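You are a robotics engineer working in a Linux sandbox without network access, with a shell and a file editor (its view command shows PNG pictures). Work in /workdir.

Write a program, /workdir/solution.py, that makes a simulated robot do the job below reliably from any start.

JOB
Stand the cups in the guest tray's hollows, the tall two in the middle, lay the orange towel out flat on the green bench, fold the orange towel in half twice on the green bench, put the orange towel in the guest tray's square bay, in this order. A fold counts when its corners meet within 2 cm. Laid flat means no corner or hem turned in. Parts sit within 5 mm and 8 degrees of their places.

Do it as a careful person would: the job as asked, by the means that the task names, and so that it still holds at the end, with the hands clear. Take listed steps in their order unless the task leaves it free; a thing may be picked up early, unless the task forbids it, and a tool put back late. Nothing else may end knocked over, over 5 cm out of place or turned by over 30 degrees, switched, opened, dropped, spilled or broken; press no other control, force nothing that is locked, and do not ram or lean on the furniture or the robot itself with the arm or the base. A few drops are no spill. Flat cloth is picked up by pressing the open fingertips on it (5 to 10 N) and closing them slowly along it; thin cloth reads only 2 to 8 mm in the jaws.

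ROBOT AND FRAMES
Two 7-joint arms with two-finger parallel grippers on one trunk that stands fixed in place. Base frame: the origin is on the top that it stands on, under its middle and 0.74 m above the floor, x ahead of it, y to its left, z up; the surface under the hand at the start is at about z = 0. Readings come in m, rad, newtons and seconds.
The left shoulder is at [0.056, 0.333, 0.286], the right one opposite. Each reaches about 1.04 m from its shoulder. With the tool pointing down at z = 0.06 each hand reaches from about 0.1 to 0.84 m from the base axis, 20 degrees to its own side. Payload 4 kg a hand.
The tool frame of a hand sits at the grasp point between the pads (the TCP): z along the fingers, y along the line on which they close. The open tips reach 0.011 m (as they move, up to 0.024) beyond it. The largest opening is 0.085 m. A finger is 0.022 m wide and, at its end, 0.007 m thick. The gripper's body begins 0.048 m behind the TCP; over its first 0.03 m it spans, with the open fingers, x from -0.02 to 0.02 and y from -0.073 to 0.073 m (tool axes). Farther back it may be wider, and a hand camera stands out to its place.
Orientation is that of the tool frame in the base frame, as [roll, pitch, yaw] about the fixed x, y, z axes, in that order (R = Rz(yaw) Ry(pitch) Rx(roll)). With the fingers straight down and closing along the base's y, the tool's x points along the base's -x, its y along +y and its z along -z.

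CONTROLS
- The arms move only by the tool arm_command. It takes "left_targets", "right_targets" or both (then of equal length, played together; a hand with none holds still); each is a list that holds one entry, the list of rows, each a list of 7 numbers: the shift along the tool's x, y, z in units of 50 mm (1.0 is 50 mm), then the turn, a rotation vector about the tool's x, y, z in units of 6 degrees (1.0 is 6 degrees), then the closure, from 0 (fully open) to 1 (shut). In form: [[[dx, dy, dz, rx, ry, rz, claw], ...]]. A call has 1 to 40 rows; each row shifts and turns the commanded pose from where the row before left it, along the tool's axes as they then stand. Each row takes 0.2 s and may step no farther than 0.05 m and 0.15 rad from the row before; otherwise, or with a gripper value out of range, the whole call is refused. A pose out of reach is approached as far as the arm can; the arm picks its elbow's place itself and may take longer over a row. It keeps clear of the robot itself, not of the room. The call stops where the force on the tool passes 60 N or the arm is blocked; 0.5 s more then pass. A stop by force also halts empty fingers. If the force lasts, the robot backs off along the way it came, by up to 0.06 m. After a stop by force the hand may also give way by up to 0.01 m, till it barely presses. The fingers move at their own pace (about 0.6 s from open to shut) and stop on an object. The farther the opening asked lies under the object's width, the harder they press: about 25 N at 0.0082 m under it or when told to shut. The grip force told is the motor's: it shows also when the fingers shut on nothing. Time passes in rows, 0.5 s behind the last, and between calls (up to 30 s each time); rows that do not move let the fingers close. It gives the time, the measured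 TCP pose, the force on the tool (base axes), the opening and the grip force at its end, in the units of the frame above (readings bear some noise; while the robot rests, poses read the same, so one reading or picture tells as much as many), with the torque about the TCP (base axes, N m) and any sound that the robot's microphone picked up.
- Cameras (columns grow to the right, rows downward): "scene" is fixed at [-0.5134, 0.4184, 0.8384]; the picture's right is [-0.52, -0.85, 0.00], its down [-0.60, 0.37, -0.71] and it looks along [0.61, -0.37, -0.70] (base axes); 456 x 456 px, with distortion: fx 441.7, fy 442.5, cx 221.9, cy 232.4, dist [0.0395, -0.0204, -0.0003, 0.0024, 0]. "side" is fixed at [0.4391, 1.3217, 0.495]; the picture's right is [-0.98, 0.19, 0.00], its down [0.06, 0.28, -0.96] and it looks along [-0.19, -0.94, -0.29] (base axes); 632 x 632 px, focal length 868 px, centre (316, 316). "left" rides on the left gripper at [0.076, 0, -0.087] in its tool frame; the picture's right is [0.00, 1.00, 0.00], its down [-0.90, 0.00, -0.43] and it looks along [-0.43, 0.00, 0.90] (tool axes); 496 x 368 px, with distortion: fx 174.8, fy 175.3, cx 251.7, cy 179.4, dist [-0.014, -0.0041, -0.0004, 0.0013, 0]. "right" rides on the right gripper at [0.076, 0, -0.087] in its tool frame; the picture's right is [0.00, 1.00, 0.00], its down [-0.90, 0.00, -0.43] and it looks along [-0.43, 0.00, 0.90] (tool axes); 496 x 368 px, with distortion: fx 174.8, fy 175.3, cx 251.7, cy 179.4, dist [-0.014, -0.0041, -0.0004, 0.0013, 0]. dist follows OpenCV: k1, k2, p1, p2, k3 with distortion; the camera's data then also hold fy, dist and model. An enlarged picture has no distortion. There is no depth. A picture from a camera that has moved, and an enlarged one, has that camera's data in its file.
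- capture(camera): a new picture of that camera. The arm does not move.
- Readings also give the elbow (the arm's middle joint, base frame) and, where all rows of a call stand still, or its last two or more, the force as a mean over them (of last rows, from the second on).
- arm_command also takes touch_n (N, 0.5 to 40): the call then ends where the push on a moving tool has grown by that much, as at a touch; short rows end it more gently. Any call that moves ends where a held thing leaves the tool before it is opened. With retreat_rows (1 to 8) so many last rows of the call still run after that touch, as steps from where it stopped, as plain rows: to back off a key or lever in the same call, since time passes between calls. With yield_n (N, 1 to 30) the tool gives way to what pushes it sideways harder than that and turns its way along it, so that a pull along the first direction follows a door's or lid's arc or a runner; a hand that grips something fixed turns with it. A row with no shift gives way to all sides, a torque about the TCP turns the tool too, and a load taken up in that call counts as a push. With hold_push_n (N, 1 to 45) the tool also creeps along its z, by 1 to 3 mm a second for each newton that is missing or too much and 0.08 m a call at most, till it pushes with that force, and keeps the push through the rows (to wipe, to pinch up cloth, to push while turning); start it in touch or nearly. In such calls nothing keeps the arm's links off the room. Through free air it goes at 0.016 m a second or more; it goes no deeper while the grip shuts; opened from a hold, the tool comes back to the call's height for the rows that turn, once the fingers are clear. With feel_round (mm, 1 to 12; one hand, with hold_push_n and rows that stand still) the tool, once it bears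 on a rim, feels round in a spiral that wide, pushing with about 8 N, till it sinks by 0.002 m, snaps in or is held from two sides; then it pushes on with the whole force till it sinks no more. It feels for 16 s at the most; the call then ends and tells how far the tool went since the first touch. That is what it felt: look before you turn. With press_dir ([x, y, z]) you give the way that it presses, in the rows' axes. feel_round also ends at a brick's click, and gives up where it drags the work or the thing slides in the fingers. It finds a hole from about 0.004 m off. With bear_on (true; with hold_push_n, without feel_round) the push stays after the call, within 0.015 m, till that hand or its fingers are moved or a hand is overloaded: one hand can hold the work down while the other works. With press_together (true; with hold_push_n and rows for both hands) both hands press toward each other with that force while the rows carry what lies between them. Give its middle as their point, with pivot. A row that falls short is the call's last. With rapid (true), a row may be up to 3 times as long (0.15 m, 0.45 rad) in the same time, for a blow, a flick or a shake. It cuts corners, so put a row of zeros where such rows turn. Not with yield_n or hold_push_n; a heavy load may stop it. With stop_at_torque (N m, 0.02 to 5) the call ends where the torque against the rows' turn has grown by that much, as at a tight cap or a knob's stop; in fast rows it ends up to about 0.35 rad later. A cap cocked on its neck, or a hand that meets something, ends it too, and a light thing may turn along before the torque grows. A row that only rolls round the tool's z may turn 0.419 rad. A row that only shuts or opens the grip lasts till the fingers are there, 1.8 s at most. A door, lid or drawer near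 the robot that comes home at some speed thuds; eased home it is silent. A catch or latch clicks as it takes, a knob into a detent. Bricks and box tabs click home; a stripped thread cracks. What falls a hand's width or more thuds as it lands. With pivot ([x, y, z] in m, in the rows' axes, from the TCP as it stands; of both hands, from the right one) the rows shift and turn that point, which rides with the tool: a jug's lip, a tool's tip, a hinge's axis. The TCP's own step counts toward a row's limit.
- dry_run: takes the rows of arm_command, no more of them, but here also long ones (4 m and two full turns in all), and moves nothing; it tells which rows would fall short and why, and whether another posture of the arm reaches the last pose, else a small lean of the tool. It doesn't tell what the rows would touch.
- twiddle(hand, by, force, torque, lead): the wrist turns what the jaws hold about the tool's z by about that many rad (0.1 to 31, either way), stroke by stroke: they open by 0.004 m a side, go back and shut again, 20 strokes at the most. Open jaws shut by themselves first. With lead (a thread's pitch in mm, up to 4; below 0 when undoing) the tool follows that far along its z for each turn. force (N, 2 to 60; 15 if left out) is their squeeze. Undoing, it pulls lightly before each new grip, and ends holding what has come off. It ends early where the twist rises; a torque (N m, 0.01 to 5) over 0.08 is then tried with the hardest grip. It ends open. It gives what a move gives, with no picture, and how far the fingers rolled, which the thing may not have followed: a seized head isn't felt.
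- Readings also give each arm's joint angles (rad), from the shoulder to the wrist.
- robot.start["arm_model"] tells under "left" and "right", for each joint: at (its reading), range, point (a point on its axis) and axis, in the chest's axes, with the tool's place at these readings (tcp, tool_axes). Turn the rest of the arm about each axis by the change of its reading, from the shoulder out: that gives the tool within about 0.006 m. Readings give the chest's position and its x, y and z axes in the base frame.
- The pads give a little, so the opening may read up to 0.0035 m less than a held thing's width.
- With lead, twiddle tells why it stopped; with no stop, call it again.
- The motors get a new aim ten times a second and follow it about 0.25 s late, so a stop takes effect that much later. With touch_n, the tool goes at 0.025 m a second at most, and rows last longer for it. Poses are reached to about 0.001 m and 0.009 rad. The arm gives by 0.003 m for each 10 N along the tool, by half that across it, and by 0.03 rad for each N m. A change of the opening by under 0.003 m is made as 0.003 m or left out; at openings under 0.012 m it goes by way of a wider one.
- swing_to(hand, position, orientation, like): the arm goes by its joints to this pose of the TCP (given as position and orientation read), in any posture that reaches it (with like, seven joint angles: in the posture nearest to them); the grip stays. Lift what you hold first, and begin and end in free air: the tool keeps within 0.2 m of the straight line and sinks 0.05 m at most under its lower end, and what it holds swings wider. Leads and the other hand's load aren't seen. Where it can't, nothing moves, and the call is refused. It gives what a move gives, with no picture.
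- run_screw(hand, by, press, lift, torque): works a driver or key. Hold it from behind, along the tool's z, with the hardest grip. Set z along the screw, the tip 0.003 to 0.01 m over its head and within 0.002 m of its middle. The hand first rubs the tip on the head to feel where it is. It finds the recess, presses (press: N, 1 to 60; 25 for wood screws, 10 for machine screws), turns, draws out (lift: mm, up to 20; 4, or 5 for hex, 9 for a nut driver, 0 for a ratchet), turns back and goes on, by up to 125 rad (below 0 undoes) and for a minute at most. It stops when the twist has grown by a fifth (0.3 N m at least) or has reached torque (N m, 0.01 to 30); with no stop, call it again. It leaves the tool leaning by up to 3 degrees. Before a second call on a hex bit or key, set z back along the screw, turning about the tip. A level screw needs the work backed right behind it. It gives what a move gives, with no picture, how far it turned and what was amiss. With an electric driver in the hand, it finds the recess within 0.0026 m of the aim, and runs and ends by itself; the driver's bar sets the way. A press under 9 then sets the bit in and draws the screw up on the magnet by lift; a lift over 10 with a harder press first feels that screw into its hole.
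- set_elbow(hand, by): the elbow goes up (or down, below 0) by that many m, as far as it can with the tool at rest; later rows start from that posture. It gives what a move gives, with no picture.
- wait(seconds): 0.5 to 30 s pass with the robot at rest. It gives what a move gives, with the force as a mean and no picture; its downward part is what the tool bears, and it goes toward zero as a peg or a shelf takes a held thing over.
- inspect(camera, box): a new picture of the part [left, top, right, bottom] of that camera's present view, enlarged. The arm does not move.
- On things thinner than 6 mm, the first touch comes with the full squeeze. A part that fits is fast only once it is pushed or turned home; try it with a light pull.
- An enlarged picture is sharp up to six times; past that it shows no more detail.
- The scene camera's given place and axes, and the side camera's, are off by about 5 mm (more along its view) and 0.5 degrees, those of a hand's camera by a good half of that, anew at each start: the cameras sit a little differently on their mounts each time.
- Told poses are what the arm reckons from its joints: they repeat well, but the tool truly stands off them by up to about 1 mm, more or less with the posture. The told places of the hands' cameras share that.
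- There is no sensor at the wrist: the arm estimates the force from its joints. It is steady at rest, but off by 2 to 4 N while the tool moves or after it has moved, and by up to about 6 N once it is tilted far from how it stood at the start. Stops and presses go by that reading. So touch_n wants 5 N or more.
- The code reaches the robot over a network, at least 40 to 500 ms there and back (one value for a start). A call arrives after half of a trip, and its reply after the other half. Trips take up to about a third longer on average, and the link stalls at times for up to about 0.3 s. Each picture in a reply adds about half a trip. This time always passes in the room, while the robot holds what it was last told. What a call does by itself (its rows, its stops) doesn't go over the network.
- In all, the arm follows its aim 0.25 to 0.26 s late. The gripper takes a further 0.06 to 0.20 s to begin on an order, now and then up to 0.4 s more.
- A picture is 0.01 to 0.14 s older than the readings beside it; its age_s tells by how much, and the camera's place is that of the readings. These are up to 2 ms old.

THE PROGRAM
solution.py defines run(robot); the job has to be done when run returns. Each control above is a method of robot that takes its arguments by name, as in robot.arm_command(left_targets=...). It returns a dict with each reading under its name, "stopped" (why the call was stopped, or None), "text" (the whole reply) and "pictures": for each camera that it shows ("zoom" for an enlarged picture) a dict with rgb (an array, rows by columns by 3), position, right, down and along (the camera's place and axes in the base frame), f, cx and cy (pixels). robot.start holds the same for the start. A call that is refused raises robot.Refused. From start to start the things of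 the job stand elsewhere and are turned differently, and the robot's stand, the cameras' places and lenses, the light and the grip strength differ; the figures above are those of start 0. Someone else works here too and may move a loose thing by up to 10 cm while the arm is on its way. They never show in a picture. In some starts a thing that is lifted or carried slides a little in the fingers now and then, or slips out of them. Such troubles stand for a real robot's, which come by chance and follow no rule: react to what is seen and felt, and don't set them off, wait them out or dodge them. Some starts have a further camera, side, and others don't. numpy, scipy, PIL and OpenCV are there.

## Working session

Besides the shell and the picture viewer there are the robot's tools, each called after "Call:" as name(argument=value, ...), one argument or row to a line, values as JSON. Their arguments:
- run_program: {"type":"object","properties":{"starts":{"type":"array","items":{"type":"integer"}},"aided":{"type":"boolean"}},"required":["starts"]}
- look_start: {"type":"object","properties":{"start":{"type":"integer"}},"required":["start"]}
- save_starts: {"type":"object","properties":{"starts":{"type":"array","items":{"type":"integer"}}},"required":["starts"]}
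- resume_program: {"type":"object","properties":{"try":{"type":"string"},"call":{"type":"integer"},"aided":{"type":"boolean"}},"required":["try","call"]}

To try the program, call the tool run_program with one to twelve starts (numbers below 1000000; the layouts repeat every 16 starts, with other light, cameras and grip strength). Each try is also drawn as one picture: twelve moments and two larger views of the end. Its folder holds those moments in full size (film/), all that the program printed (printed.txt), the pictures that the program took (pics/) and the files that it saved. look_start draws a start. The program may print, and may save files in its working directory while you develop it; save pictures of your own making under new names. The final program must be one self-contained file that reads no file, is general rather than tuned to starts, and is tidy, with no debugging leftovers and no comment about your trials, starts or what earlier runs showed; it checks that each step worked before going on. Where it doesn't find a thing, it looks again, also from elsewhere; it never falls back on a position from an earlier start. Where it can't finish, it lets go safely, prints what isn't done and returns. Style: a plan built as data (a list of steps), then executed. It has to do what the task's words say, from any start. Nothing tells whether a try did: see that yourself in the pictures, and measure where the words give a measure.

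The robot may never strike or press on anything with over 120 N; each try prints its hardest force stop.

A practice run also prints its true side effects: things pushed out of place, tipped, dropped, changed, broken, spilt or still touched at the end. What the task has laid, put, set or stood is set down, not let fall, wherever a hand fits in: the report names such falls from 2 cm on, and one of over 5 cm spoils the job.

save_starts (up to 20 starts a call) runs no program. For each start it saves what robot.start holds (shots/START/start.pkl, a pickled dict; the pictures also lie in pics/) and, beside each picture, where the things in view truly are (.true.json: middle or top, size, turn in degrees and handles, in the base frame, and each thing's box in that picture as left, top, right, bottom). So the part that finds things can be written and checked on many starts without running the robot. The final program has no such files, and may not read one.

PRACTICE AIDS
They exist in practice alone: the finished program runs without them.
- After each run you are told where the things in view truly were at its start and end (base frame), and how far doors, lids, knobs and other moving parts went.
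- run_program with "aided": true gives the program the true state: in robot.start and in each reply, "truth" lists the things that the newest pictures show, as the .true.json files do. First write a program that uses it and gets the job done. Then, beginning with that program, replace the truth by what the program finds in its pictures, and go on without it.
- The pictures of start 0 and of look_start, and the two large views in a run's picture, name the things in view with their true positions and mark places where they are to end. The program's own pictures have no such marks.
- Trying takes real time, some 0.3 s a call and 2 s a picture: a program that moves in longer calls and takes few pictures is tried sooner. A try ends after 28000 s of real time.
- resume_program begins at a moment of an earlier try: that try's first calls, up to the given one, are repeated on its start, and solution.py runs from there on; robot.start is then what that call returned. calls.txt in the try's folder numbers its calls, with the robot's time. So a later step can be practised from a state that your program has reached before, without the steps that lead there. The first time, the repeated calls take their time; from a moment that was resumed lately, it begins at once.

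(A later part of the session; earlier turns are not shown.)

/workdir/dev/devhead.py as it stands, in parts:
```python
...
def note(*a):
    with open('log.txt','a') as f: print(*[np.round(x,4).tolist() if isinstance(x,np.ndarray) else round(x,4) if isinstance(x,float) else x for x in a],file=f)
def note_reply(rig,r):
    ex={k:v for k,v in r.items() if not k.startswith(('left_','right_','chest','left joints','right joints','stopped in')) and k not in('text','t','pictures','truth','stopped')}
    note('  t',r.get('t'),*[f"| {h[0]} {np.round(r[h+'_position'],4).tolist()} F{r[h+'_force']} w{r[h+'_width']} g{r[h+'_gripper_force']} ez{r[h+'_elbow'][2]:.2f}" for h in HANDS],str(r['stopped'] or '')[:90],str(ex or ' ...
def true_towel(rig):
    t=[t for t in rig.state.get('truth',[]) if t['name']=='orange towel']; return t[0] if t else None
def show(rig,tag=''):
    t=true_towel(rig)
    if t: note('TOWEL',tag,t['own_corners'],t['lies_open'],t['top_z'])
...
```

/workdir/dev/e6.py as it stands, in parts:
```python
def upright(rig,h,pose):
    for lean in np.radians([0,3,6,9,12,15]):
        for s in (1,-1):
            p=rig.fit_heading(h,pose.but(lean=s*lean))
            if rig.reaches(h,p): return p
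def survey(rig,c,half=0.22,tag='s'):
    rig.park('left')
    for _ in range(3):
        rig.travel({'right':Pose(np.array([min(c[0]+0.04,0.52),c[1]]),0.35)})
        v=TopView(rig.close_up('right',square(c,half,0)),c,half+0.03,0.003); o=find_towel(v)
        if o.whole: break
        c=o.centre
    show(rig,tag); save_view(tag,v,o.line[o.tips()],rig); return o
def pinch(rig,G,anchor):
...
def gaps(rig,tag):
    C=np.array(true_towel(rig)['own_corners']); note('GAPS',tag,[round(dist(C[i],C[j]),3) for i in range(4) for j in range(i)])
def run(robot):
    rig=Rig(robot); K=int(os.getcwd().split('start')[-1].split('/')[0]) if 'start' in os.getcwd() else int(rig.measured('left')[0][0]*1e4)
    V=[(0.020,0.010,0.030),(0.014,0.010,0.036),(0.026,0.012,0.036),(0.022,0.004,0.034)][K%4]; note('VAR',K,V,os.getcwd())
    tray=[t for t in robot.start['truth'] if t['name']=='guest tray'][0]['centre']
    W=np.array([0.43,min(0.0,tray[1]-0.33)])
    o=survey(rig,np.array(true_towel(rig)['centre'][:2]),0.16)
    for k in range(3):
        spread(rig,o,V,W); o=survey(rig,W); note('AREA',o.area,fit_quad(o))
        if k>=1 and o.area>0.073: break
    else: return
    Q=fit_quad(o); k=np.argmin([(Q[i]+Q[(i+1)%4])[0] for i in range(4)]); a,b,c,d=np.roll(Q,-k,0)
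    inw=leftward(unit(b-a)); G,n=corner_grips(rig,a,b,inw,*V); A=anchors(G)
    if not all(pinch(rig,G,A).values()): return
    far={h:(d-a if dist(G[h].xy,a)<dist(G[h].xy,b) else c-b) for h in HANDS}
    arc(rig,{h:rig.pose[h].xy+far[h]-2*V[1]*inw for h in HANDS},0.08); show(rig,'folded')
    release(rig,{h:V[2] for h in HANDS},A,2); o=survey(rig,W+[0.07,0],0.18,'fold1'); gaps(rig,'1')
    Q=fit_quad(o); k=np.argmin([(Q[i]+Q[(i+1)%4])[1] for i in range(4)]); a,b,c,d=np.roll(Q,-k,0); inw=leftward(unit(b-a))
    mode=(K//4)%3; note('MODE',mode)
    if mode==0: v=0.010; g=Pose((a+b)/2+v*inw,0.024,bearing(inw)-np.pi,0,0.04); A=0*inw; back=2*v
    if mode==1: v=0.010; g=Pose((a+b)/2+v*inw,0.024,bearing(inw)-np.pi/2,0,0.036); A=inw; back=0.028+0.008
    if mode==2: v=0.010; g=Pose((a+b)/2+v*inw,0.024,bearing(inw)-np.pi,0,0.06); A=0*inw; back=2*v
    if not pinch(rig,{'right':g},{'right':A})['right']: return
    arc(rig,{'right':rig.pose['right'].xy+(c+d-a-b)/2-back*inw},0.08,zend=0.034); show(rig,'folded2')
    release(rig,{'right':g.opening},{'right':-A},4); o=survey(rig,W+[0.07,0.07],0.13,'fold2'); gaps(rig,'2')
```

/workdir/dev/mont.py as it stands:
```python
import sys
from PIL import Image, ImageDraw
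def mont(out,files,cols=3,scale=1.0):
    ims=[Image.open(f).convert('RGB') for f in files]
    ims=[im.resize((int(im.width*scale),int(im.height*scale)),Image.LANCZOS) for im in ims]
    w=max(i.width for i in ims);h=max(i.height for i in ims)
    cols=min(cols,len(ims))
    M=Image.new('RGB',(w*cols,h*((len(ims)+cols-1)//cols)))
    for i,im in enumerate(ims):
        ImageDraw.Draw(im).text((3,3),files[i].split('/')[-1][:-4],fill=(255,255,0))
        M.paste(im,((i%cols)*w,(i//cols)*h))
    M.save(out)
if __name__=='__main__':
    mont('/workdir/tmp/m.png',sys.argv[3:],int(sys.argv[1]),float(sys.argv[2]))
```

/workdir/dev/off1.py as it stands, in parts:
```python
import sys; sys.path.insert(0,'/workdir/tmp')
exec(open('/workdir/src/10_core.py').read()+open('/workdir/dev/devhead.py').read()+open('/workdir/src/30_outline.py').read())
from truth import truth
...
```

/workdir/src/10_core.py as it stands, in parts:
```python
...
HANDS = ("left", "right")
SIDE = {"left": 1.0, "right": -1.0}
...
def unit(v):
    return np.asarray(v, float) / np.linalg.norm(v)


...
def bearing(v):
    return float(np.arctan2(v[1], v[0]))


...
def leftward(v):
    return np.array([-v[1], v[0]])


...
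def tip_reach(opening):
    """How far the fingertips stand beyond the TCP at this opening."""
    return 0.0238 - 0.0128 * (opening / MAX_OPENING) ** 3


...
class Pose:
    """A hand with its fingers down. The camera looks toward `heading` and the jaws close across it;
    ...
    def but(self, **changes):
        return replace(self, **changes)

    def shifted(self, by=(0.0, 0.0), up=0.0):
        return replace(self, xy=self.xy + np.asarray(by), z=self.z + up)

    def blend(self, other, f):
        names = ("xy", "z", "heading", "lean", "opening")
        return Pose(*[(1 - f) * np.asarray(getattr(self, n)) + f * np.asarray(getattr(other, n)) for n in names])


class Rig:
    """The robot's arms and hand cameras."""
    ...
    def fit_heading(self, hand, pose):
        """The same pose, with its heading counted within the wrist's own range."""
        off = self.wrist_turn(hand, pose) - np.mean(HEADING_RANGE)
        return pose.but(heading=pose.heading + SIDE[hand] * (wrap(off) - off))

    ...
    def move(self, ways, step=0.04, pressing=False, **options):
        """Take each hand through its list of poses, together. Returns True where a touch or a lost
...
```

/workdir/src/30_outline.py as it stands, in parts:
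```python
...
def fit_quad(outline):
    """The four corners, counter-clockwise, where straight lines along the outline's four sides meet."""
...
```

View /workdir/tmp/m.png

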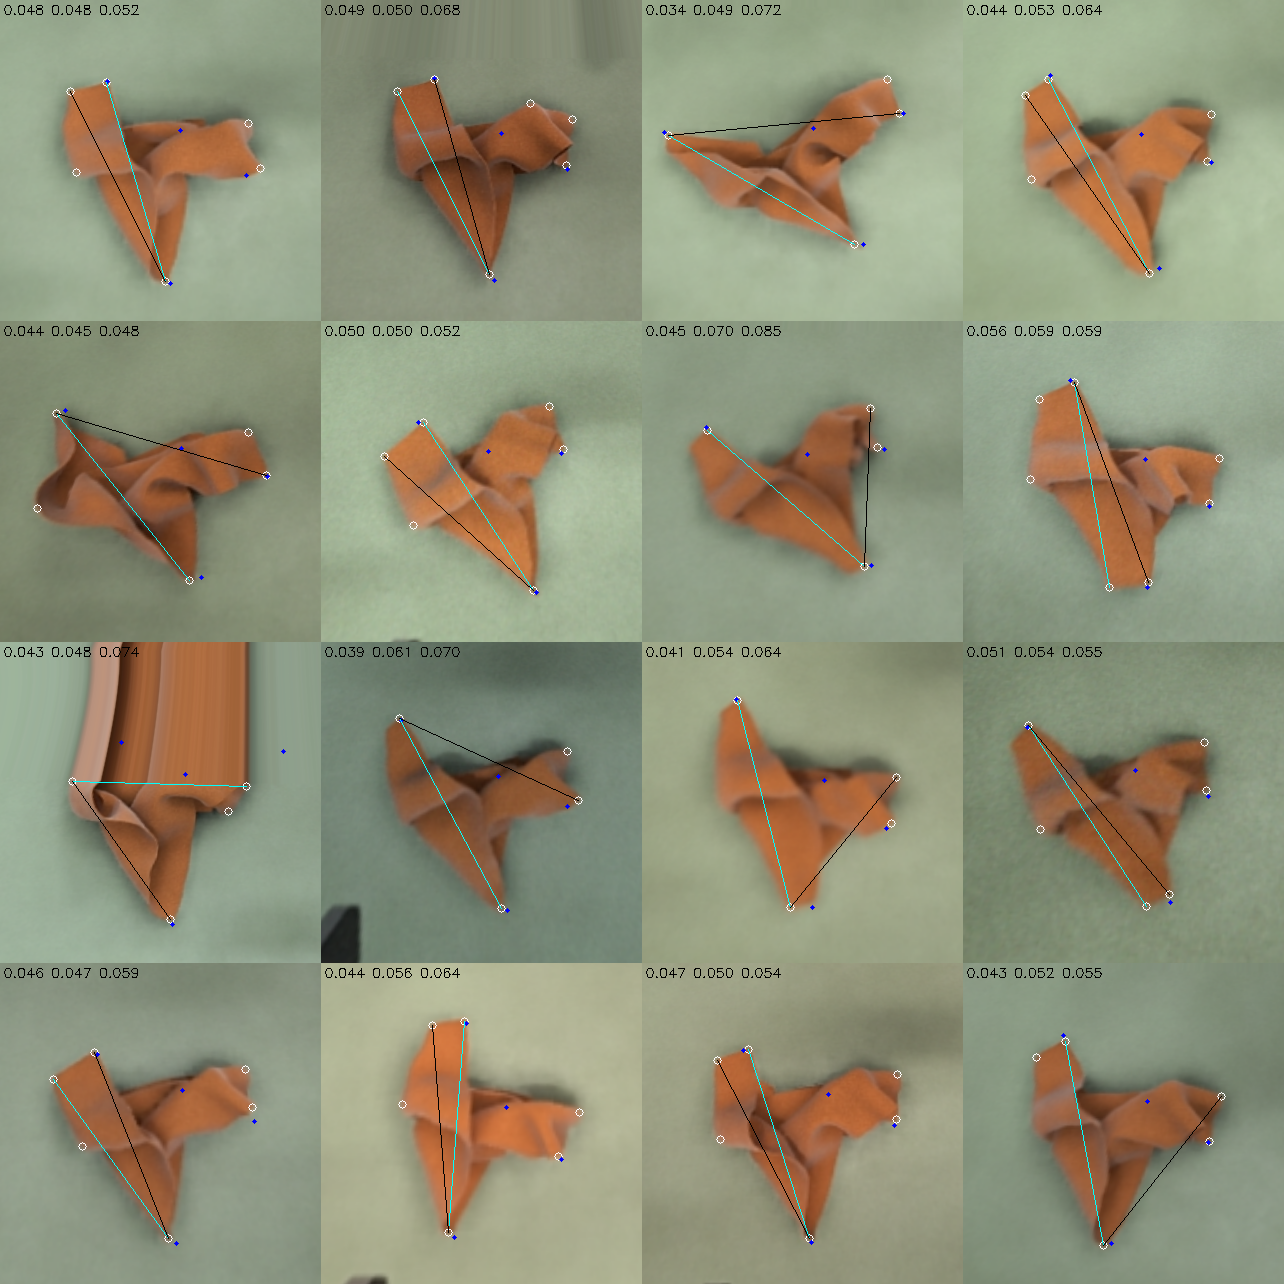

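```bash
cd /workdir; python3 dev/mont.py 3 1.0 runs/007_start{1,5,6,8,9,10}/v*_fold1.png; cp tmp/m.png tmp/m1.png; python3 dev/mont.py 3 1.0 runs/007_start{1,5,6,8,9,10}/v*_fold2.png; cp tmp/m.png tmp/m2.png;  python3 dev/mont.py 3 0.9 runs/007_start{1,5,6,8,9,10}/v05_s.png; cp tmp/m.png tmp/m3.png
```

```text
(no output)
```

View /workdir/tmp/m3.png

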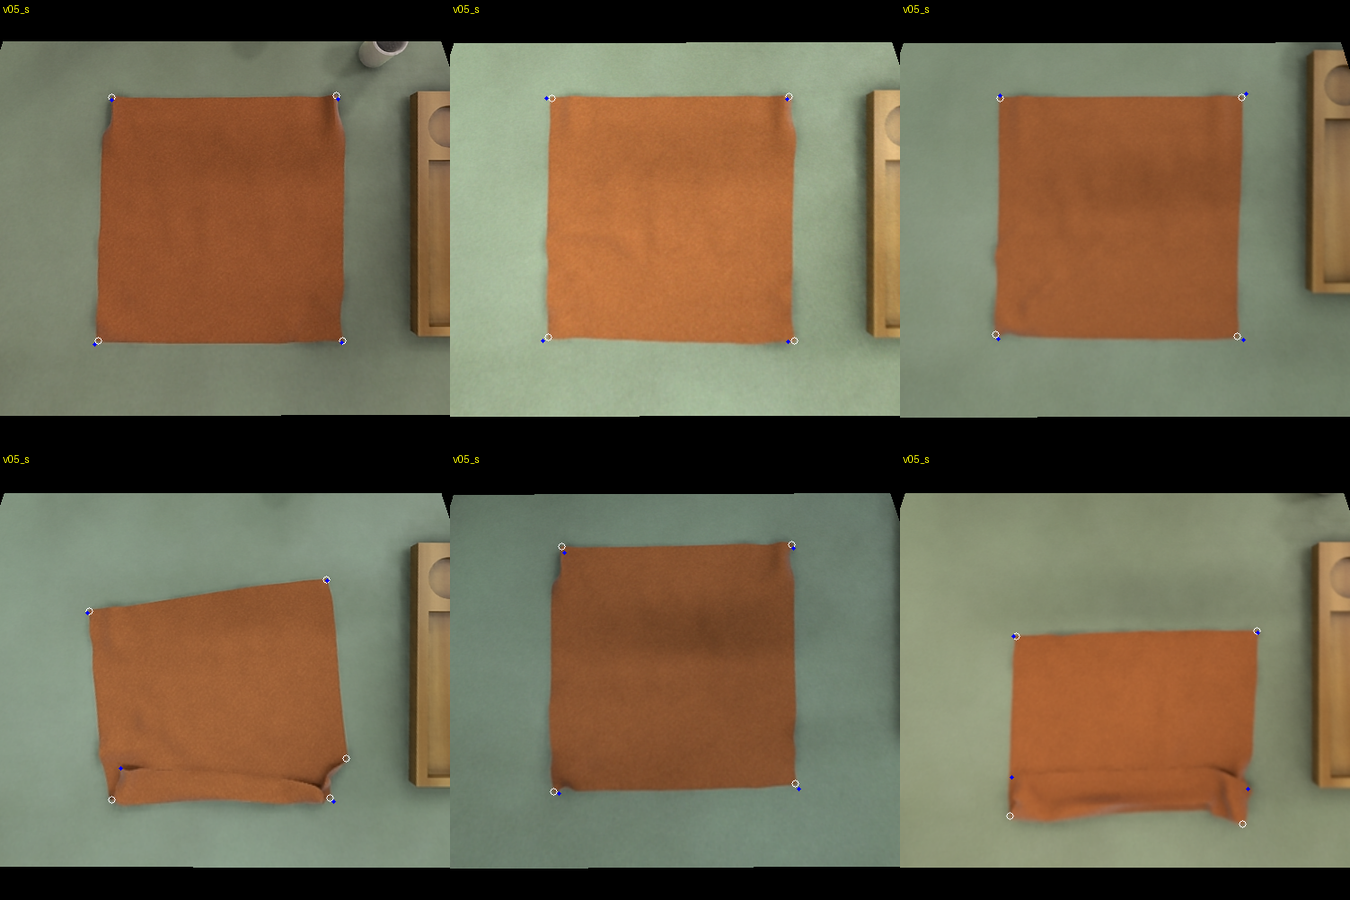

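View /workdir/tmp/m1.png

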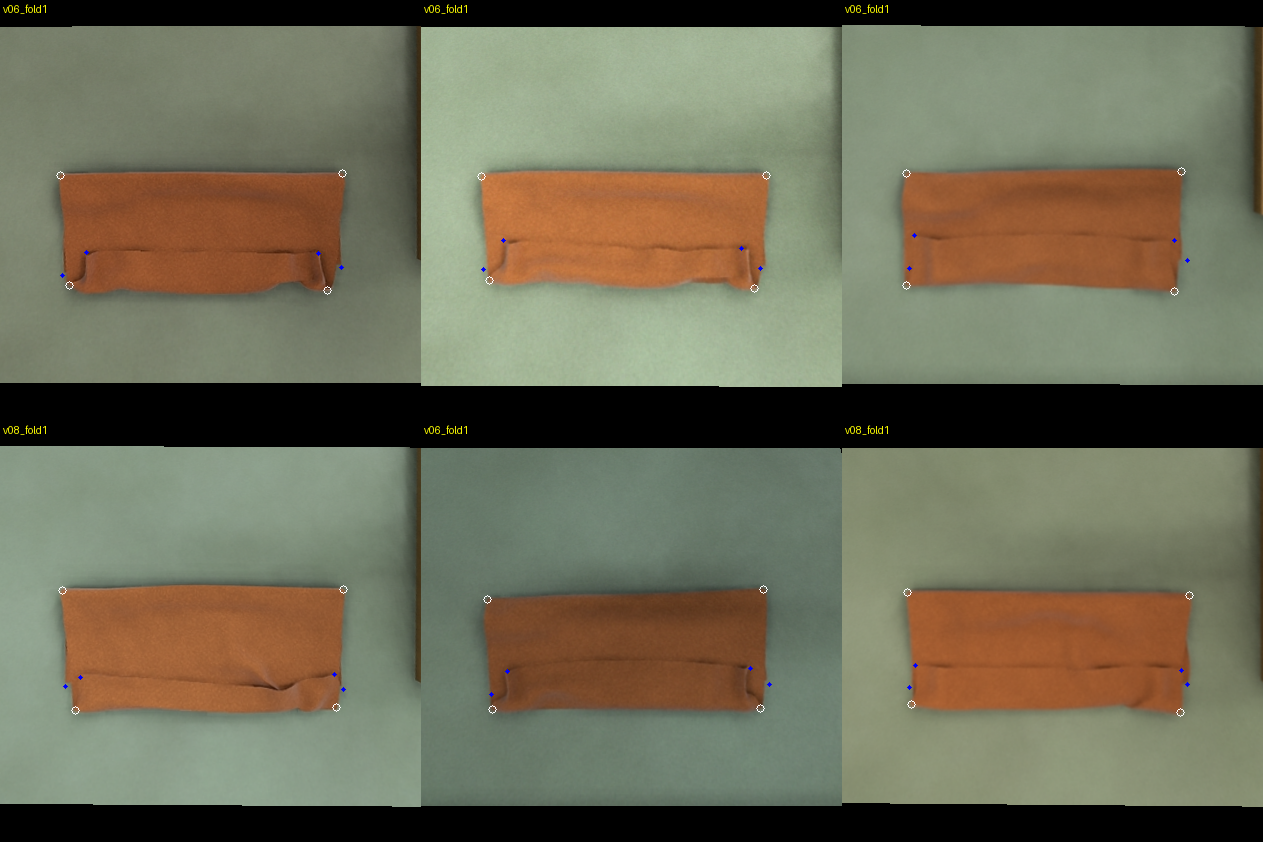

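View /workdir/tmp/m2.png

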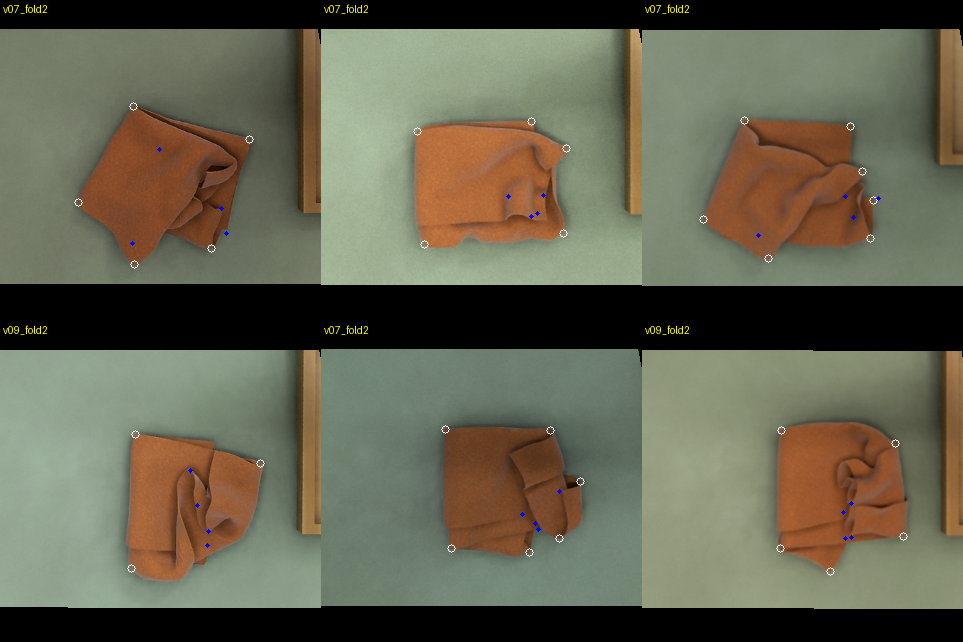

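```bash
cd /workdir; grep -n inspect runs/007_start{1,5,6,9}/calls.txt | cut -c1-150; python3 - <<'E'
import pickle,numpy as np
d=pickle.load(open('shots/0/start.pkl','rb'))
m=d['arm_model']
for h in m:
    print(h)
    for k,v in (m[h].items() if isinstance(m[h],dict) else []):
        if isinstance(v,list) and isinstance(v[0],dict):
            for j in v: print('  ',j)
        else: print(k,v)
E
```

```text
runs/007_start1/calls.txt:3:3 3.8 s inspect
runs/007_start1/calls.txt:13:13 34.8 s inspect
runs/007_start1/calls.txt:23:23 62.6 s inspect
runs/007_start1/calls.txt:31:31 83.8 s inspect
runs/007_start1/calls.txt:38:38 105.1 s inspect
runs/007_start5/calls.txt:3:3 3.7 s inspect
runs/007_start5/calls.txt:13:13 30.6 s inspect
runs/007_start5/calls.txt:23:23 56.1 s inspect
runs/007_start5/calls.txt:31:31 78.8 s inspect
runs/007_start5/calls.txt:38:38 95.3 s inspect
runs/007_start6/calls.txt:3:3 3.2 s inspect
runs/007_start6/calls.txt:13:13 28.7 s inspect
runs/007_start6/calls.txt:23:23 53.9 s inspect
runs/007_start6/calls.txt:31:31 72.8 s inspect
runs/007_start6/calls.txt:38:38 88.0 s inspect
runs/007_start9/calls.txt:3:3 3.9 s inspect
runs/007_start9/calls.txt:13:13 29.8 s inspect
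runs/007_start9/calls.txt:23:23 53.1 s inspect
runs/007_start9/calls.txt:31:31 71.6 s inspect
runs/007_start9/calls.txt:38:38 97.2 s inspect
left
at [-0.89431, 0.62012, -1.43588, 1.77029, 0.63547, 1.32942, 2.4555]
range [[-3.05433, 3.05433], [-2.19911, 2.19911], [-3.05433, 3.05433], [0.03491, 2.53073], [-3.05433, 3.05433], [-2.04204, 2.04204], [-3.05433, 3.05433]]
point [[0.06, 0.33, -0.1283], [0.0558, 0.3334, 0.0], [0.1274, 0.4327, 0.1713], [0.2013, 0.5235, 0.3461], [0.3556, 0.3909, 0.3002], [0.4352, 0.3257, 0.275], [0.4354, 0.3256, 0.1076]]
axis [[0.0, 0.0, -1.0], [-0.7798, 0.626, 0.0], [0.3638, 0.4531, 0.8138], [0.4, 0.7131, -0.5758], [0.7525, -0.6142, -0.2379], [0.6325, 0.7746, 0.0009], [0.0015, -0.0001, -1.0]]
slides [False, False, False, False, False, False, False]
tcp [0.4356, 0.3256, -0.0345]
tool_axes [[-1.0, -0.0013, -0.0015], [-0.0013, 1.0, -0.0001], [0.0015, -0.0001, -1.0]]
right
at [0.04102, 0.40527, -0.65432, 1.53851, 0.25098, 1.28404, 2.41292]
range [[-3.05433, 3.05433], [-2.19911, 2.19911], [-3.05433, 3.05433], [0.03491, 2.53073], [-3.05433, 3.05433], [-2.04204, 2.04204], [-3.05433, 3.05433]]
point [[0.06, -0.33, -0.1283], [0.0602, -0.3354, 0.0], [0.1434, -0.3383, 0.1934], [0.2225, -0.33, 0.3882], [0.3679, -0.1921, 0.3308], [0.4437, -0.1244, 0.3008], [0.4433, -0.124, 0.1333]]
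axis [[0.0, 0.0, 1.0], [-0.041, 0.9992, 0.0], [-0.394, -0.0162, -0.919], [-0.5913, 0.7699, 0.24], [-0.716, -0.6381, 0.283], [-0.6649, 0.7469, 0.0018], [0.0013, -0.0013, 1.0]]
slides [False, False, False, False, False, False, False]
tcp [0.4432, -0.1239, -0.0087]
tool_axes [[-1.0, 0.0013, 0.0013], [0.0013, 1.0, 0.0013], [-0.0013, 0.0013, -1.0]]
```

```bash
cd /workdir; python3 - <<'E'
s=open('dev/e6.py').read()
head=s[:s.index('def run(robot):')]
open('dev/e6lib.py','w').write(head)
E
cat > dev/e7.py <<'E'
def variant():
    return int(os.getcwd().split('start')[-1].split('/')[0].split('_')[0])
def lay_fold(rig,H,way,leg,w,layers,extra=0.0):
    """H: hands holding the ridge; lay it toward `way`."""
    top=0.024+leg-w/2
    P={h:rig.pose[h] for h in H}
    rig.move({h:[P[h].but(z=top+0.012)] for h in H},step=0.02); show(rig,'hang'); 
    try: rig.robot.capture(camera='side')
    except Exception: pass
    zl=0.024+0.0015*layers+0.002
    S=[(0.02,top+0.002),(0.05,top-0.02),(leg-0.02+extra,zl+0.012),(leg+extra,zl)]
    rig.move({h:[P[h].shifted(way*d).but(z=z) for d,z in S] for h in H},step=0.02); show(rig,'laid')
    try: rig.robot.capture(camera='side')
    except Exception: pass
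    o=0.03
    E={h:rig.pose[h].shifted(way*(o/2-0.002),tip_reach(o)-tip_reach(0)).but(opening=o) for h in H}
    rig.move({h:[rig.pose[h].blend(E[h],0.5),E[h],E[h],E[h]] for h in H}); show(rig,'opened')
    rig.move({h:[E[h].shifted(way*0.035,0.002),E[h].shifted(way*0.04,0.02),E[h].shifted(way*0.04).but(z=0.12)] for h in H},step=0.012); show(rig,'wiped')
def main(robot):
    rig=Rig(robot); K=variant(); note('VAR',K)
    rig.lens['right']=robot.capture(camera='right')['pictures']['right']
    W=np.array(true_towel(rig)['centre'][:2])
    o=survey(rig,W); Q=fit_quad(o); k=np.argmin([(Q[i]+Q[(i+1)%4])[0] for i in range(4)]); a,b,c,d=np.roll(Q,-k,0)  # a near-left, b near-right
    m={'left':(a+d)/2,'right':(b+c)/2}; e=unit(m['left']-m['right']); way=-leftward(e)*-1
    way=leftward(e)   # toward the robot
    w={1:0.036,5:0.036,6:0.05,9:0.03}[K]; v={1:0.014,5:0.03,6:0.02,9:0.02}[K]
    G={h:upright(rig,h,Pose(m[h]-SIDE[h]*e*v,0.024,bearing(SIDE[h]*e),0,w)) for h in HANDS}; note(G)
    if not all(pinch(rig,G,{h:np.zeros(2) for h in G}).values()): return
    lay_fold(rig,HANDS,way,0.139,w,2); o=survey(rig,W+way*0.07,0.18,'fold1'); gaps(rig,'1')
    Q=fit_quad(o); k=np.argmin([(Q[i]+Q[(i+1)%4])[0] for i in range(4)]); a,b,c,d=np.roll(Q,-k,0)
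    m1,m2=(a+b)/2,(c+d)/2; e=unit(m2-m1); way=-leftward(e); w={1:0.06,5:0.075,6:0.05,9:0.06}[K]
    if K in(1,5): G={'right':upright(rig,'right',Pose((m1+m2)/2,0.024,bearing(e),0,w))}
    else: G={'right':rig.fit_heading('right',Pose(m1+e*0.018,0.024,bearing(e),-0.15,w)),'left':rig.fit_heading('left',Pose(m2-e*0.018,0.024,bearing(-e),-0.15,w))}
    if not all(pinch(rig,G,{h:np.zeros(2) for h in G}).values()): return
    lay_fold(rig,list(G),way,0.139,w,4); o=survey(rig,(m1+m2)/2+way*0.07,0.13,'fold2'); gaps(rig,'2')
def run(robot):
    try: main(robot)
    except Exception:
        import traceback; note(traceback.format_exc()); print('failed')
E
cat dev/mk.sh; dev/mk.sh src/30_outline.py dev/e6lib.py dev/e7.py; python3 -c "import solution"
```

```text
#!/bin/bash
cd /workdir; cat src/10_core.py dev/devhead.py "$@" > solution.py; python3 -m py_compile solution.py && date
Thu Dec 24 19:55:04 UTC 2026
```

Call:
resume_program(
  try="007_start1",
  call=23,
  aided=true,
)

```text
start 1: the program ran to its end; ended at 83 s after 12 calls; force stops 0; side effects: guest towel is still touched; picture: runs/008_start1/film.png
truly, at the start (base frame, m): low tasting cup middle [0.133, 0.248, 0.014], turned -149.0 degrees; tall aroma cup middle [0.181, -0.034, 0.025], turned 55.0 degrees; tall aroma cup middle [0.242, 0.065, 0.025], turned -85.0 degrees; low tasting cup middle [0.092, 0.129, 0.014], turned 173.0 degrees; orange towel middle [0.336, -0.192, 0.019], its own corners [[0.345, -0.106, 0.002], [0.309, -0.172, 0.001], [0.254, -0.239, 0.002], [0.456, -0.179, 0.016]], 23% lying open; green bench top [0.345, -0.195, 0.0], turned -90.0 degrees; guest tray's square bay top [0.452, 0.23, 0.006], turned -90.0 degrees; guest tray middle [0.42, 0.23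, 0.009], turned -90.0 degrees; red tape gun middle [0.254, 0.552, 0.029], turned 5.0 degrees
truly, at the end (base frame, m): low tasting cup middle [0.133, 0.248, 0.014], turned -149.0 degrees; tall aroma cup middle [0.181, -0.034, 0.025], turned 55.0 degrees; tall aroma cup middle [0.242, 0.065, 0.025], turned -85.0 degrees; low tasting cup middle [0.092, 0.129, 0.014], turned 173.0 degrees; orange towel middle [0.326, -0.104, 0.004], its own corners [[0.369, 0.036, 0.007], [0.372, -0.232, 0.012], [0.399, -0.246, 0.001], [0.396, 0.03, 0.007]], 50% lying open; green bench top [0.345, -0.195, 0.0], turned -90.0 degrees; guest tray's square bay top [0.452, 0.23, 0.006], turned -90.0 degrees; guest tray middle [0.42, 0.23, 0.009], turned -90.0 degrees; folded teal t-shirt middle [0.34, -0.606, 0.01], turned -91.0 degrees; folded teal t-shirt middle [0.33, -0.61, 0.031], turned -89.0 degrees
failed
```

Call:
resume_program(
  try="007_start9",
  call=23,
  aided=true,
)

```text
start 9: the program ran to its end; ended at 57 s after 4 calls; force stops 0; side effects: none; picture: runs/009_start9/film.png
truly, at the start (base frame, m): low tasting cup middle [0.191, 0.261, 0.014], turned -74.0 degrees; tall aroma cup middle [0.0, 0.462, 0.025], turned 96.0 degrees; tall aroma cup middle [0.106, 0.231, 0.025], turned -10.0 degrees; low tasting cup middle [0.168, 0.39, 0.014], turned 50.0 degrees; orange towel middle [0.414, -0.021, 0.017], its own corners [[0.418, 0.065, 0.002], [0.388, -0.004, 0.001], [0.332, -0.101, 0.004], [0.522, 0.005, 0.018]], 23% lying open; green bench top [0.295, -0.045, 0.0], turned -90.0 degrees; guest tray's square bay top [0.402, 0.38, 0.006], turned -90.0 degrees; red tape gun middle [0.204, 0.702, 0.029], turned 5.0 degrees; guest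 tray middle [0.37, 0.38, 0.009], turned -90.0 degrees; leaflet middle [0.554, 0.925, 0.133], turned -90.0 degrees
truly, at the end (base frame, m): low tasting cup middle [0.191, 0.261, 0.014], turned -74.0 degrees; tall aroma cup middle [0.0, 0.462, 0.025], turned 96.0 degrees; tall aroma cup middle [0.106, 0.231, 0.025], turned -10.0 degrees; low tasting cup middle [0.168, 0.39, 0.014], turned 50.0 degrees; orange towel middle [0.426, -0.001, 0.002], its own corners [[0.289, 0.132, 0.009], [0.294, -0.123, 0.001], [0.562, -0.129, 0.018], [0.557, 0.138, 0.001]], 99% lying open; green bench top [0.295, -0.045, 0.0], turned -90.0 degrees; guest tray's square bay top [0.402, 0.38, 0.006], turned -90.0 degrees; guest tray middle [0.37, 0.38, 0.009], turned -90.0 degrees; folded teal t-shirt middle [0.28, -0.46, 0.031], turned -89.0 degrees; folded teal t-shirt middle [0.29, -0.456, 0.01], turned -91.0 degrees
failed
```

```bash
cd /workdir; ls runs | tail -3; for d in $(ls -d runs/00[89]*); do echo == $d; grep -v '^  t' $d/log.txt | cut -c1-330; done
```

```text
007_start9
008_start1
009_start9
== runs/008_start1
VAR 1
TOWEL s [[0.29, 0.026, 0.004], [0.291, -0.226, 0.001], [0.563, -0.245, 0.001], [0.561, 0.03, 0.01]] 1.0 0.014
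{'left': Pose(xy=array([0.42463498, 0.01848127]), z=0.024, heading=np.float64(1.5749138731156922), lean=np.float64(0.0), opening=0.036), 'right': Pose(xy=array([ 0.42563717, -0.22491155]), z=0.024, heading=np.float64(-1.5666787804741014), lean=np.float64(0.0), opening=0.036)}
HELD {'left': True, 'right': True} [0.0022, 0.0022]
TOWEL pinched [[0.315, 0.034, 0.001], [0.31, -0.229, 0.001], [0.543, -0.246, 0.001], [0.539, 0.028, 0.01]] 0.84 0.036
TOWEL hang [[0.434, 0.028, 0.02], [0.396, -0.219, 0.022], [0.435, -0.246, 0.013], [0.454, 0.022, 0.017]] 0.13 0.144
TOWEL laid [[0.378, 0.035, 0.007], [0.382, -0.232, 0.008], [0.406, -0.247, 0.001], [0.405, 0.029, 0.008]] 0.48 0.017
TOWEL opened [[0.379, 0.034, 0.007], [0.376, -0.232, 0.012], [0.402, -0.247, 0.001], [0.406, 0.028, 0.007]] 0.5 0.017
Traceback (most recent call last):
  File "solution.py", line 571, in run
    try: main(robot)
         ~~~~^^^^^^^
  File "solution.py", line 563, in main
    lay_fold(rig,HANDS,way,0.139,w,2); o=survey(rig,W+way*0.07,0.18,'fold1'); gaps(rig,'1')
    ~~~~~~~~^^^^^^^^^^^^^^^^^^^^^^^^^
  File "solution.py", line 552, in lay_fold
    rig.move({h:[E[h].shifted(way*0.035,0.002),E[h].shifted(way*0.04,0.02),E[h].shifted(way*0.04).but(z=0.12)] for h in H},step=0.012); show(rig,'wiped')
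    ~~~~~~~~^^^^^^^^^^^^^^^^^^^^^^^^^^^^^^^^^^^^^^^^^^^^^^^^^^^^^^^^^^^^^^^^^^^^^^^^^^^^^^^^^^^^^^^^^^^^^^^^^^^^^^^^^^^^^^^^^^^^^^^^^^
  File "solution.py", line 190, in move
    raise Trouble("an arm did not get to its pose")
<run_path>.Trouble: an arm did not get to its pose

== runs/009_start9
VAR 9
TOWEL s [[0.289, 0.132, 0.009], [0.294, -0.123, 0.001], [0.562, -0.129, 0.018], [0.557, 0.138, 0.001]] 0.99 0.018
{'left': Pose(xy=array([0.41952536, 0.11339019]), z=0.024, heading=np.float64(1.591840961775393), lean=np.float64(0.0), opening=0.03), 'right': Pose(xy=array([ 0.42440068, -0.11824136]), z=0.024, heading=np.float64(-1.5497516918144003), lean=np.float64(0.0), opening=0.03)}
Traceback (most recent call last):
  File "solution.py", line 571, in run
    try: main(robot)
         ~~~~^^^^^^^
  File "solution.py", line 562, in main
    if not all(pinch(rig,G,{h:np.zeros(2) for h in G}).values()): return
               ~~~~~^^^^^^^^^^^^^^^^^^^^^^^^^^^^^^^^^^
  File "solution.py", line 466, in pinch
    rig.travel({h:p.but(z=0.12) for h,p in G.items()},height=0.13)
    ~~~~~~~~~~^^^^^^^^^^^^^^^^^^^^^^^^^^^^^^^^^^^^^^^^^^^^^^^^^^^^
  File "solution.py", line 218, in travel
    self.move(ways, step=0.045)
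    ~~~~~~~~~^^^^^^^^^^^^^^^^^^
  File "solution.py", line 190, in move
    raise Trouble("an arm did not get to its pose")
<run_path>.Trouble: an arm did not get to its pose
```

```bash
cd /workdir; grep '^  t' runs/008_start1/log.txt | tail -n 7 | cut -c1-520; grep '^  t' runs/009_start9/log.txt | tail -n 2 | cut -c1-620; ls runs/008_start1/pics runs/008_start1/film; python3 dev/mont.py 2 1.0 $(ls runs/008_start1/pics/*side.png | tail -2)
```

```text
  t 68.8 | l [0.4232, 0.017, 0.1208] F[-1.1, -1.5, -0.7] w0.0359 g0.2 ez0.63 | r [0.4263, -0.2238, 0.1197] F[0.7, 0.7, -0.2] w0.0363 g0.1 ez0.64  
  t 70.4 | l [0.4245, 0.0183, 0.0245] F[-2.0, 0.1, 4.0] w0.0363 g0.3 ez0.59 | r [0.4262, -0.2239, 0.0248] F[-1.0, -1.3, 11.0] w0.0366 g0.5 ez0.60  
  t 74.2 | l [0.4241, 0.0182, 0.0492] F[-1.6, -1.3, -0.9] w0.0022 g23.7 ez0.60 | r [0.4261, -0.2241, 0.0484] F[-0.4, 1.5, 0.2] w0.0022 g22.9 ez0.61  
  t 76.2 | l [0.4241, 0.0184, 0.1577] F[-3.4, -1.6, -0.5] w0.0022 g24.2 ez0.64 | r [0.4254, -0.2249, 0.1571] F[0.2, 1.4, 0.6] w0.0022 g23.0 ez0.65  
  t 79.9 | l [0.2862, 0.0181, 0.0299] F[-0.7, -1.9, 0.5] w0.0022 g23.7 ez0.62 | r [0.287, -0.2251, 0.0292] F[0.0, 0.6, 1.9] w0.0022 g23.4 ez0.64  
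  t 82.0 | l [0.2725, 0.0181, 0.0281] F[-2.3, -0.3, -0.3] w0.0303 g0.1 ez0.62 | r [0.274, -0.2251, 0.0285] F[0.7, 0.6, 0.6] w0.0303 g0.1 ez0.65  
  t 83.2 | l [0.2613, 0.0175, 0.0292] F[-1.4, -0.5, -1.8] w0.0303 g0.1 ez0.63 | r [0.2686, -0.2258, 0.0286] F[1.2, 0.4, 0.1] w0.0303 g0.0 ez0.63  {'right hand out of reach, approached as far as the arm can': 'row 1 (row 1: joint 4 at its end (1 is at the shoulder); short by 0.006 m and 0.0 rad)'}
  t 54.6 | l [0.3997, 0.3604, 0.2605] F[1.7, -1.3, -0.3] w0.0851 g0.1 ez0.64 | r [0.4657, -0.0008, 0.3508] F[1.0, -0.1, 2.2] w0.0851 g0.1 ez0.65  
  t 57.4 | l [0.4117, 0.2105, 0.181] F[0.6, 1.7, 1.0] w0.0488 g0.1 ez0.35 | r [0.4376, -0.0794, 0.2038] F[-0.7, 0.1, 2.4] w0.0485 g0.1 ez0.66  {'left hand out of reach, approached as far as the arm can': 'row 9 (row 9: joint 6, 7 at its end (1 is at the shoulder); short by 0.017 m and 0.105 rad)'}
runs/008_start1/film:
00_0s.png
01_8s.png
02_19s.png
03_26s.png
04_32s.png
05_39s.png
06_49s.png
07_57s.png
08_62s.png
09_69s.png
10_80s.png
11_83s.png

runs/008_start1/pics:
034_zoom.json
034_zoom.png
035_right.json
035_right.png
037_zoom.json
037_zoom.png
044_side.json
044_side.png
047_side.json
047_side.png
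```

View /workdir/runs/008_start1/film.png

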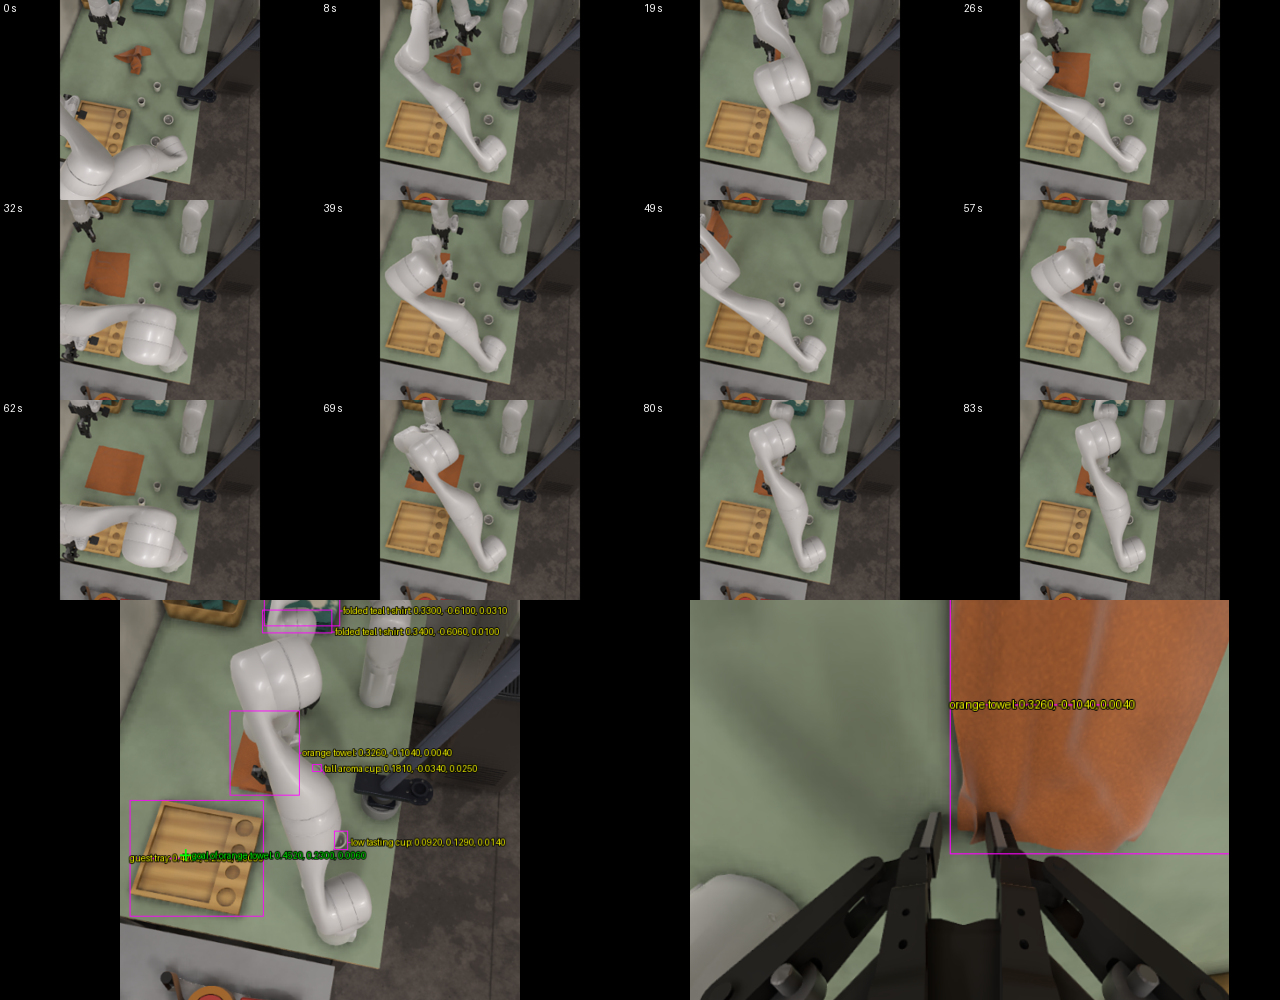

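```bash
cd /workdir; python3 - <<'E'
from PIL import Image
a=[Image.open(f'runs/008_start1/pics/{n}_side.png').convert('RGB') for n in ('044','047')]
W=Image.new('RGB',(1264,632)); W.paste(a[0],(0,0)); W.paste(a[1],(632,0)); W.save('tmp/m.png')
import json; print(json.load(open('runs/008_start1/pics/044_side.json')))
E
python3 - <<'E'
s=open('/workdir/dev/devhead.py').read()
s=s.replace("""ez{r[h+'_elbow'][2]:.2f}" for h""","""ez{r[h+'_elbow'][2]:.2f} q{np.round(r[h+'_joint angles'],1).tolist()}".replace(', ',',') for h""")
open('/workdir/dev/devhead.py','w').write(s)
E
grep -n "joint" /workdir/runs/007_start9/calls.txt | head -3; grep '^  t' runs/007_start9/log.txt | sed -n 1,22p | cut -c1-200
```

```text
{'position': [0.3642, 0.9054, 0.6564], 'right': [-0.9751, 0.2218, 0.0], 'down': [0.1214, 0.5336, -0.837], 'along': [-0.1856, -0.8162, -0.5472], 'f': 703.7, 'cx': 316.0, 'cy': 316.0, 'age_s': 0.037}
  t 2.2 | l [0.3996, 0.3602, 0.2601] F[0.0, 2.1, 0.0] w0.0851 g0.1 ez0.70 | r [0.3765, 0.0056, 0.2562] F[0.1, 0.0, 0.0] w0.0851 g0.1 ez0.67  
  t 3.8 | l [0.3996, 0.3601, 0.26] F[0.1, 2.2, 0.0] w0.0851 g0.0 ez0.70 | r [0.4538, -0.0211, 0.3504] F[1.3, 0.0, 2.3] w0.0851 g0.1 ez0.66  
  t 7.0 | l [0.4989, -0.007, 0.1204] F[0.4, 1.1, -0.1] w0.0343 g0.0 ez0.59 | r [0.3548, -0.1009, 0.1201] F[-0.3, -0.6, 2.1] w0.034 g0.0 ez0.67  
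  t 8.4 | l [0.4996, -0.008, 0.0253] F[0.4, -0.4, 8.1] w0.0343 g0.4 ez0.55 | r [0.356, -0.0998, 0.0251] F[0.6, -1.0, 10.1] w0.0347 g1.2 ez0.62  
  t 11.5 | l [0.4836, -0.0156, 0.0488] F[-0.9, -0.5, -0.1] w0.0023 g25.4 ez0.57 | r [0.3696, -0.092, 0.0491] F[0.4, 0.4, 1.9] w0.0023 g30.2 ez0.63  
  t 15.7 | l [0.2793, 0.0951, 0.3297] F[0.5, 0.1, 0.1] w0.0023 g25.6 ez0.61 | r [0.28, -0.096, 0.3307] F[1.5, 1.0, 0.7] w0.0023 g30.0 ez0.71  
  t 17.8 | l [0.28, 0.1099, 0.3298] F[0.6, -2.8, -0.3] w0.0023 g25.5 ez0.60 | r [0.2798, -0.1091, 0.3307] F[0.9, 3.1, 0.5] w0.0023 g29.5 ez0.71 stopped in row 8 (left hand): the force on the tool chan
  t 22.2 | l [0.5592, 0.1096, 0.0318] F[-0.4, -3.3, 1.5] w0.0023 g26.0 ez0.41 | r [0.5594, -0.1081, 0.0305] F[-0.8, 2.3, 2.1] w0.0023 g29.6 ez0.56  
  t 24.7 | l [0.5591, 0.1276, 0.12] F[0.1, -0.1, -1.3] w0.0343 g0.0 ez0.46 | r [0.5602, -0.1269, 0.1198] F[-0.1, 0.0, 1.4] w0.034 g0.0 ez0.60  
  t 27.2 | l [0.3995, 0.3598, 0.2601] F[-0.1, 1.0, -0.7] w0.0848 g0.0 ez0.61 | r [0.5603, -0.1269, 0.1192] F[-0.2, 0.1, 1.4] w0.034 g0.1 ez0.60  
  t 29.7 | l [0.3994, 0.3596, 0.2599] F[-0.3, 0.5, -1.0] w0.0848 g0.0 ez0.61 | r [0.47, -0.0003, 0.3496] F[-1.2, 0.6, 2.3] w0.0851 g0.0 ez0.65  
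  t 32.3 | l [0.353, 0.1406, 0.1191] F[-0.2, 0.4, 0.1] w0.0363 g0.0 ez0.50 | r [0.3608, -0.1027, 0.1197] F[-0.9, -0.4, 2.5] w0.0363 g0.0 ez0.67  
  t 33.8 | l [0.3538, 0.1395, 0.024] F[-0.5, 0.5, 8.0] w0.037 g0.5 ez0.44 | r [0.3608, -0.1022, 0.0242] F[-1.0, 0.8, 8.4] w0.037 g1.3 ez0.62  
  t 36.4 | l [0.3541, 0.1223, 0.0477] F[0.8, 0.4, -1.3] w0.0023 g30.5 ez0.45 | r [0.3599, -0.0852, 0.048] F[0.1, 0.3, 2.8] w0.0023 g31.8 ez0.63  
  t 39.6 | l [0.5804, 0.1031, 0.3291] F[-1.0, 1.1, -0.8] w0.0023 g31.0 ez0.54 | r [0.5803, -0.1037, 0.3306] F[-0.2, -0.7, 1.8] w0.0023 g31.8 ez0.62  
  t 41.5 | l [0.5798, 0.1136, 0.3301] F[-0.4, -1.8, 1.3] w0.0023 g30.4 ez0.54 | r [0.5792, -0.1133, 0.33] F[-1.0, 2.9, 1.6] w0.0023 g32.2 ez0.63 stopped in row 6 (left hand): the force on the tool cha
  t 45.9 | l [0.3, 0.1137, 0.0308] F[0.0, -1.5, 1.1] w0.0023 g30.7 ez0.46 | r [0.301, -0.113, 0.0301] F[0.3, 2.6, 2.1] w0.0023 g31.7 ez0.64  
  t 48.3 | l [0.3007, 0.1311, 0.1209] F[0.5, 0.0, -1.1] w0.0363 g0.1 ez0.52 | r [0.3002, -0.1313, 0.1204] F[1.0, 0.8, 0.6] w0.0363 g0.1 ez0.69  
  t 50.5 | l [0.3997, 0.3606, 0.2606] F[1.6, -1.0, -0.3] w0.0851 g0.0 ez0.64 | r [0.3004, -0.1312, 0.1202] F[0.9, 0.7, 0.5] w0.0363 g0.0 ez0.69  
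  t 53.0 | l [0.3997, 0.3607, 0.2605] F[1.7, -1.2, -0.3] w0.0851 g0.0 ez0.63 | r [0.4706, -0.0002, 0.3486] F[-0.1, -0.1, 1.9] w0.0851 g0.0 ez0.65  
  t 55.6 | l [0.2932, 0.1188, 0.12] F[0.1, 0.2, 1.3] w0.0363 g0.1 ez0.52 | r [0.2985, -0.1228, 0.1207] F[0.4, 0.5, 1.5] w0.0363 g0.1 ez0.69  
  t 57.0 | l [0.2938, 0.1181, 0.0243] F[-0.6, 2.1, 9.2] w0.037 g1.2 ez0.46 | r [0.2989, -0.1221, 0.0244] F[-1.8, 0.8, 8.6] w0.037 g1.0 ez0.64  
```

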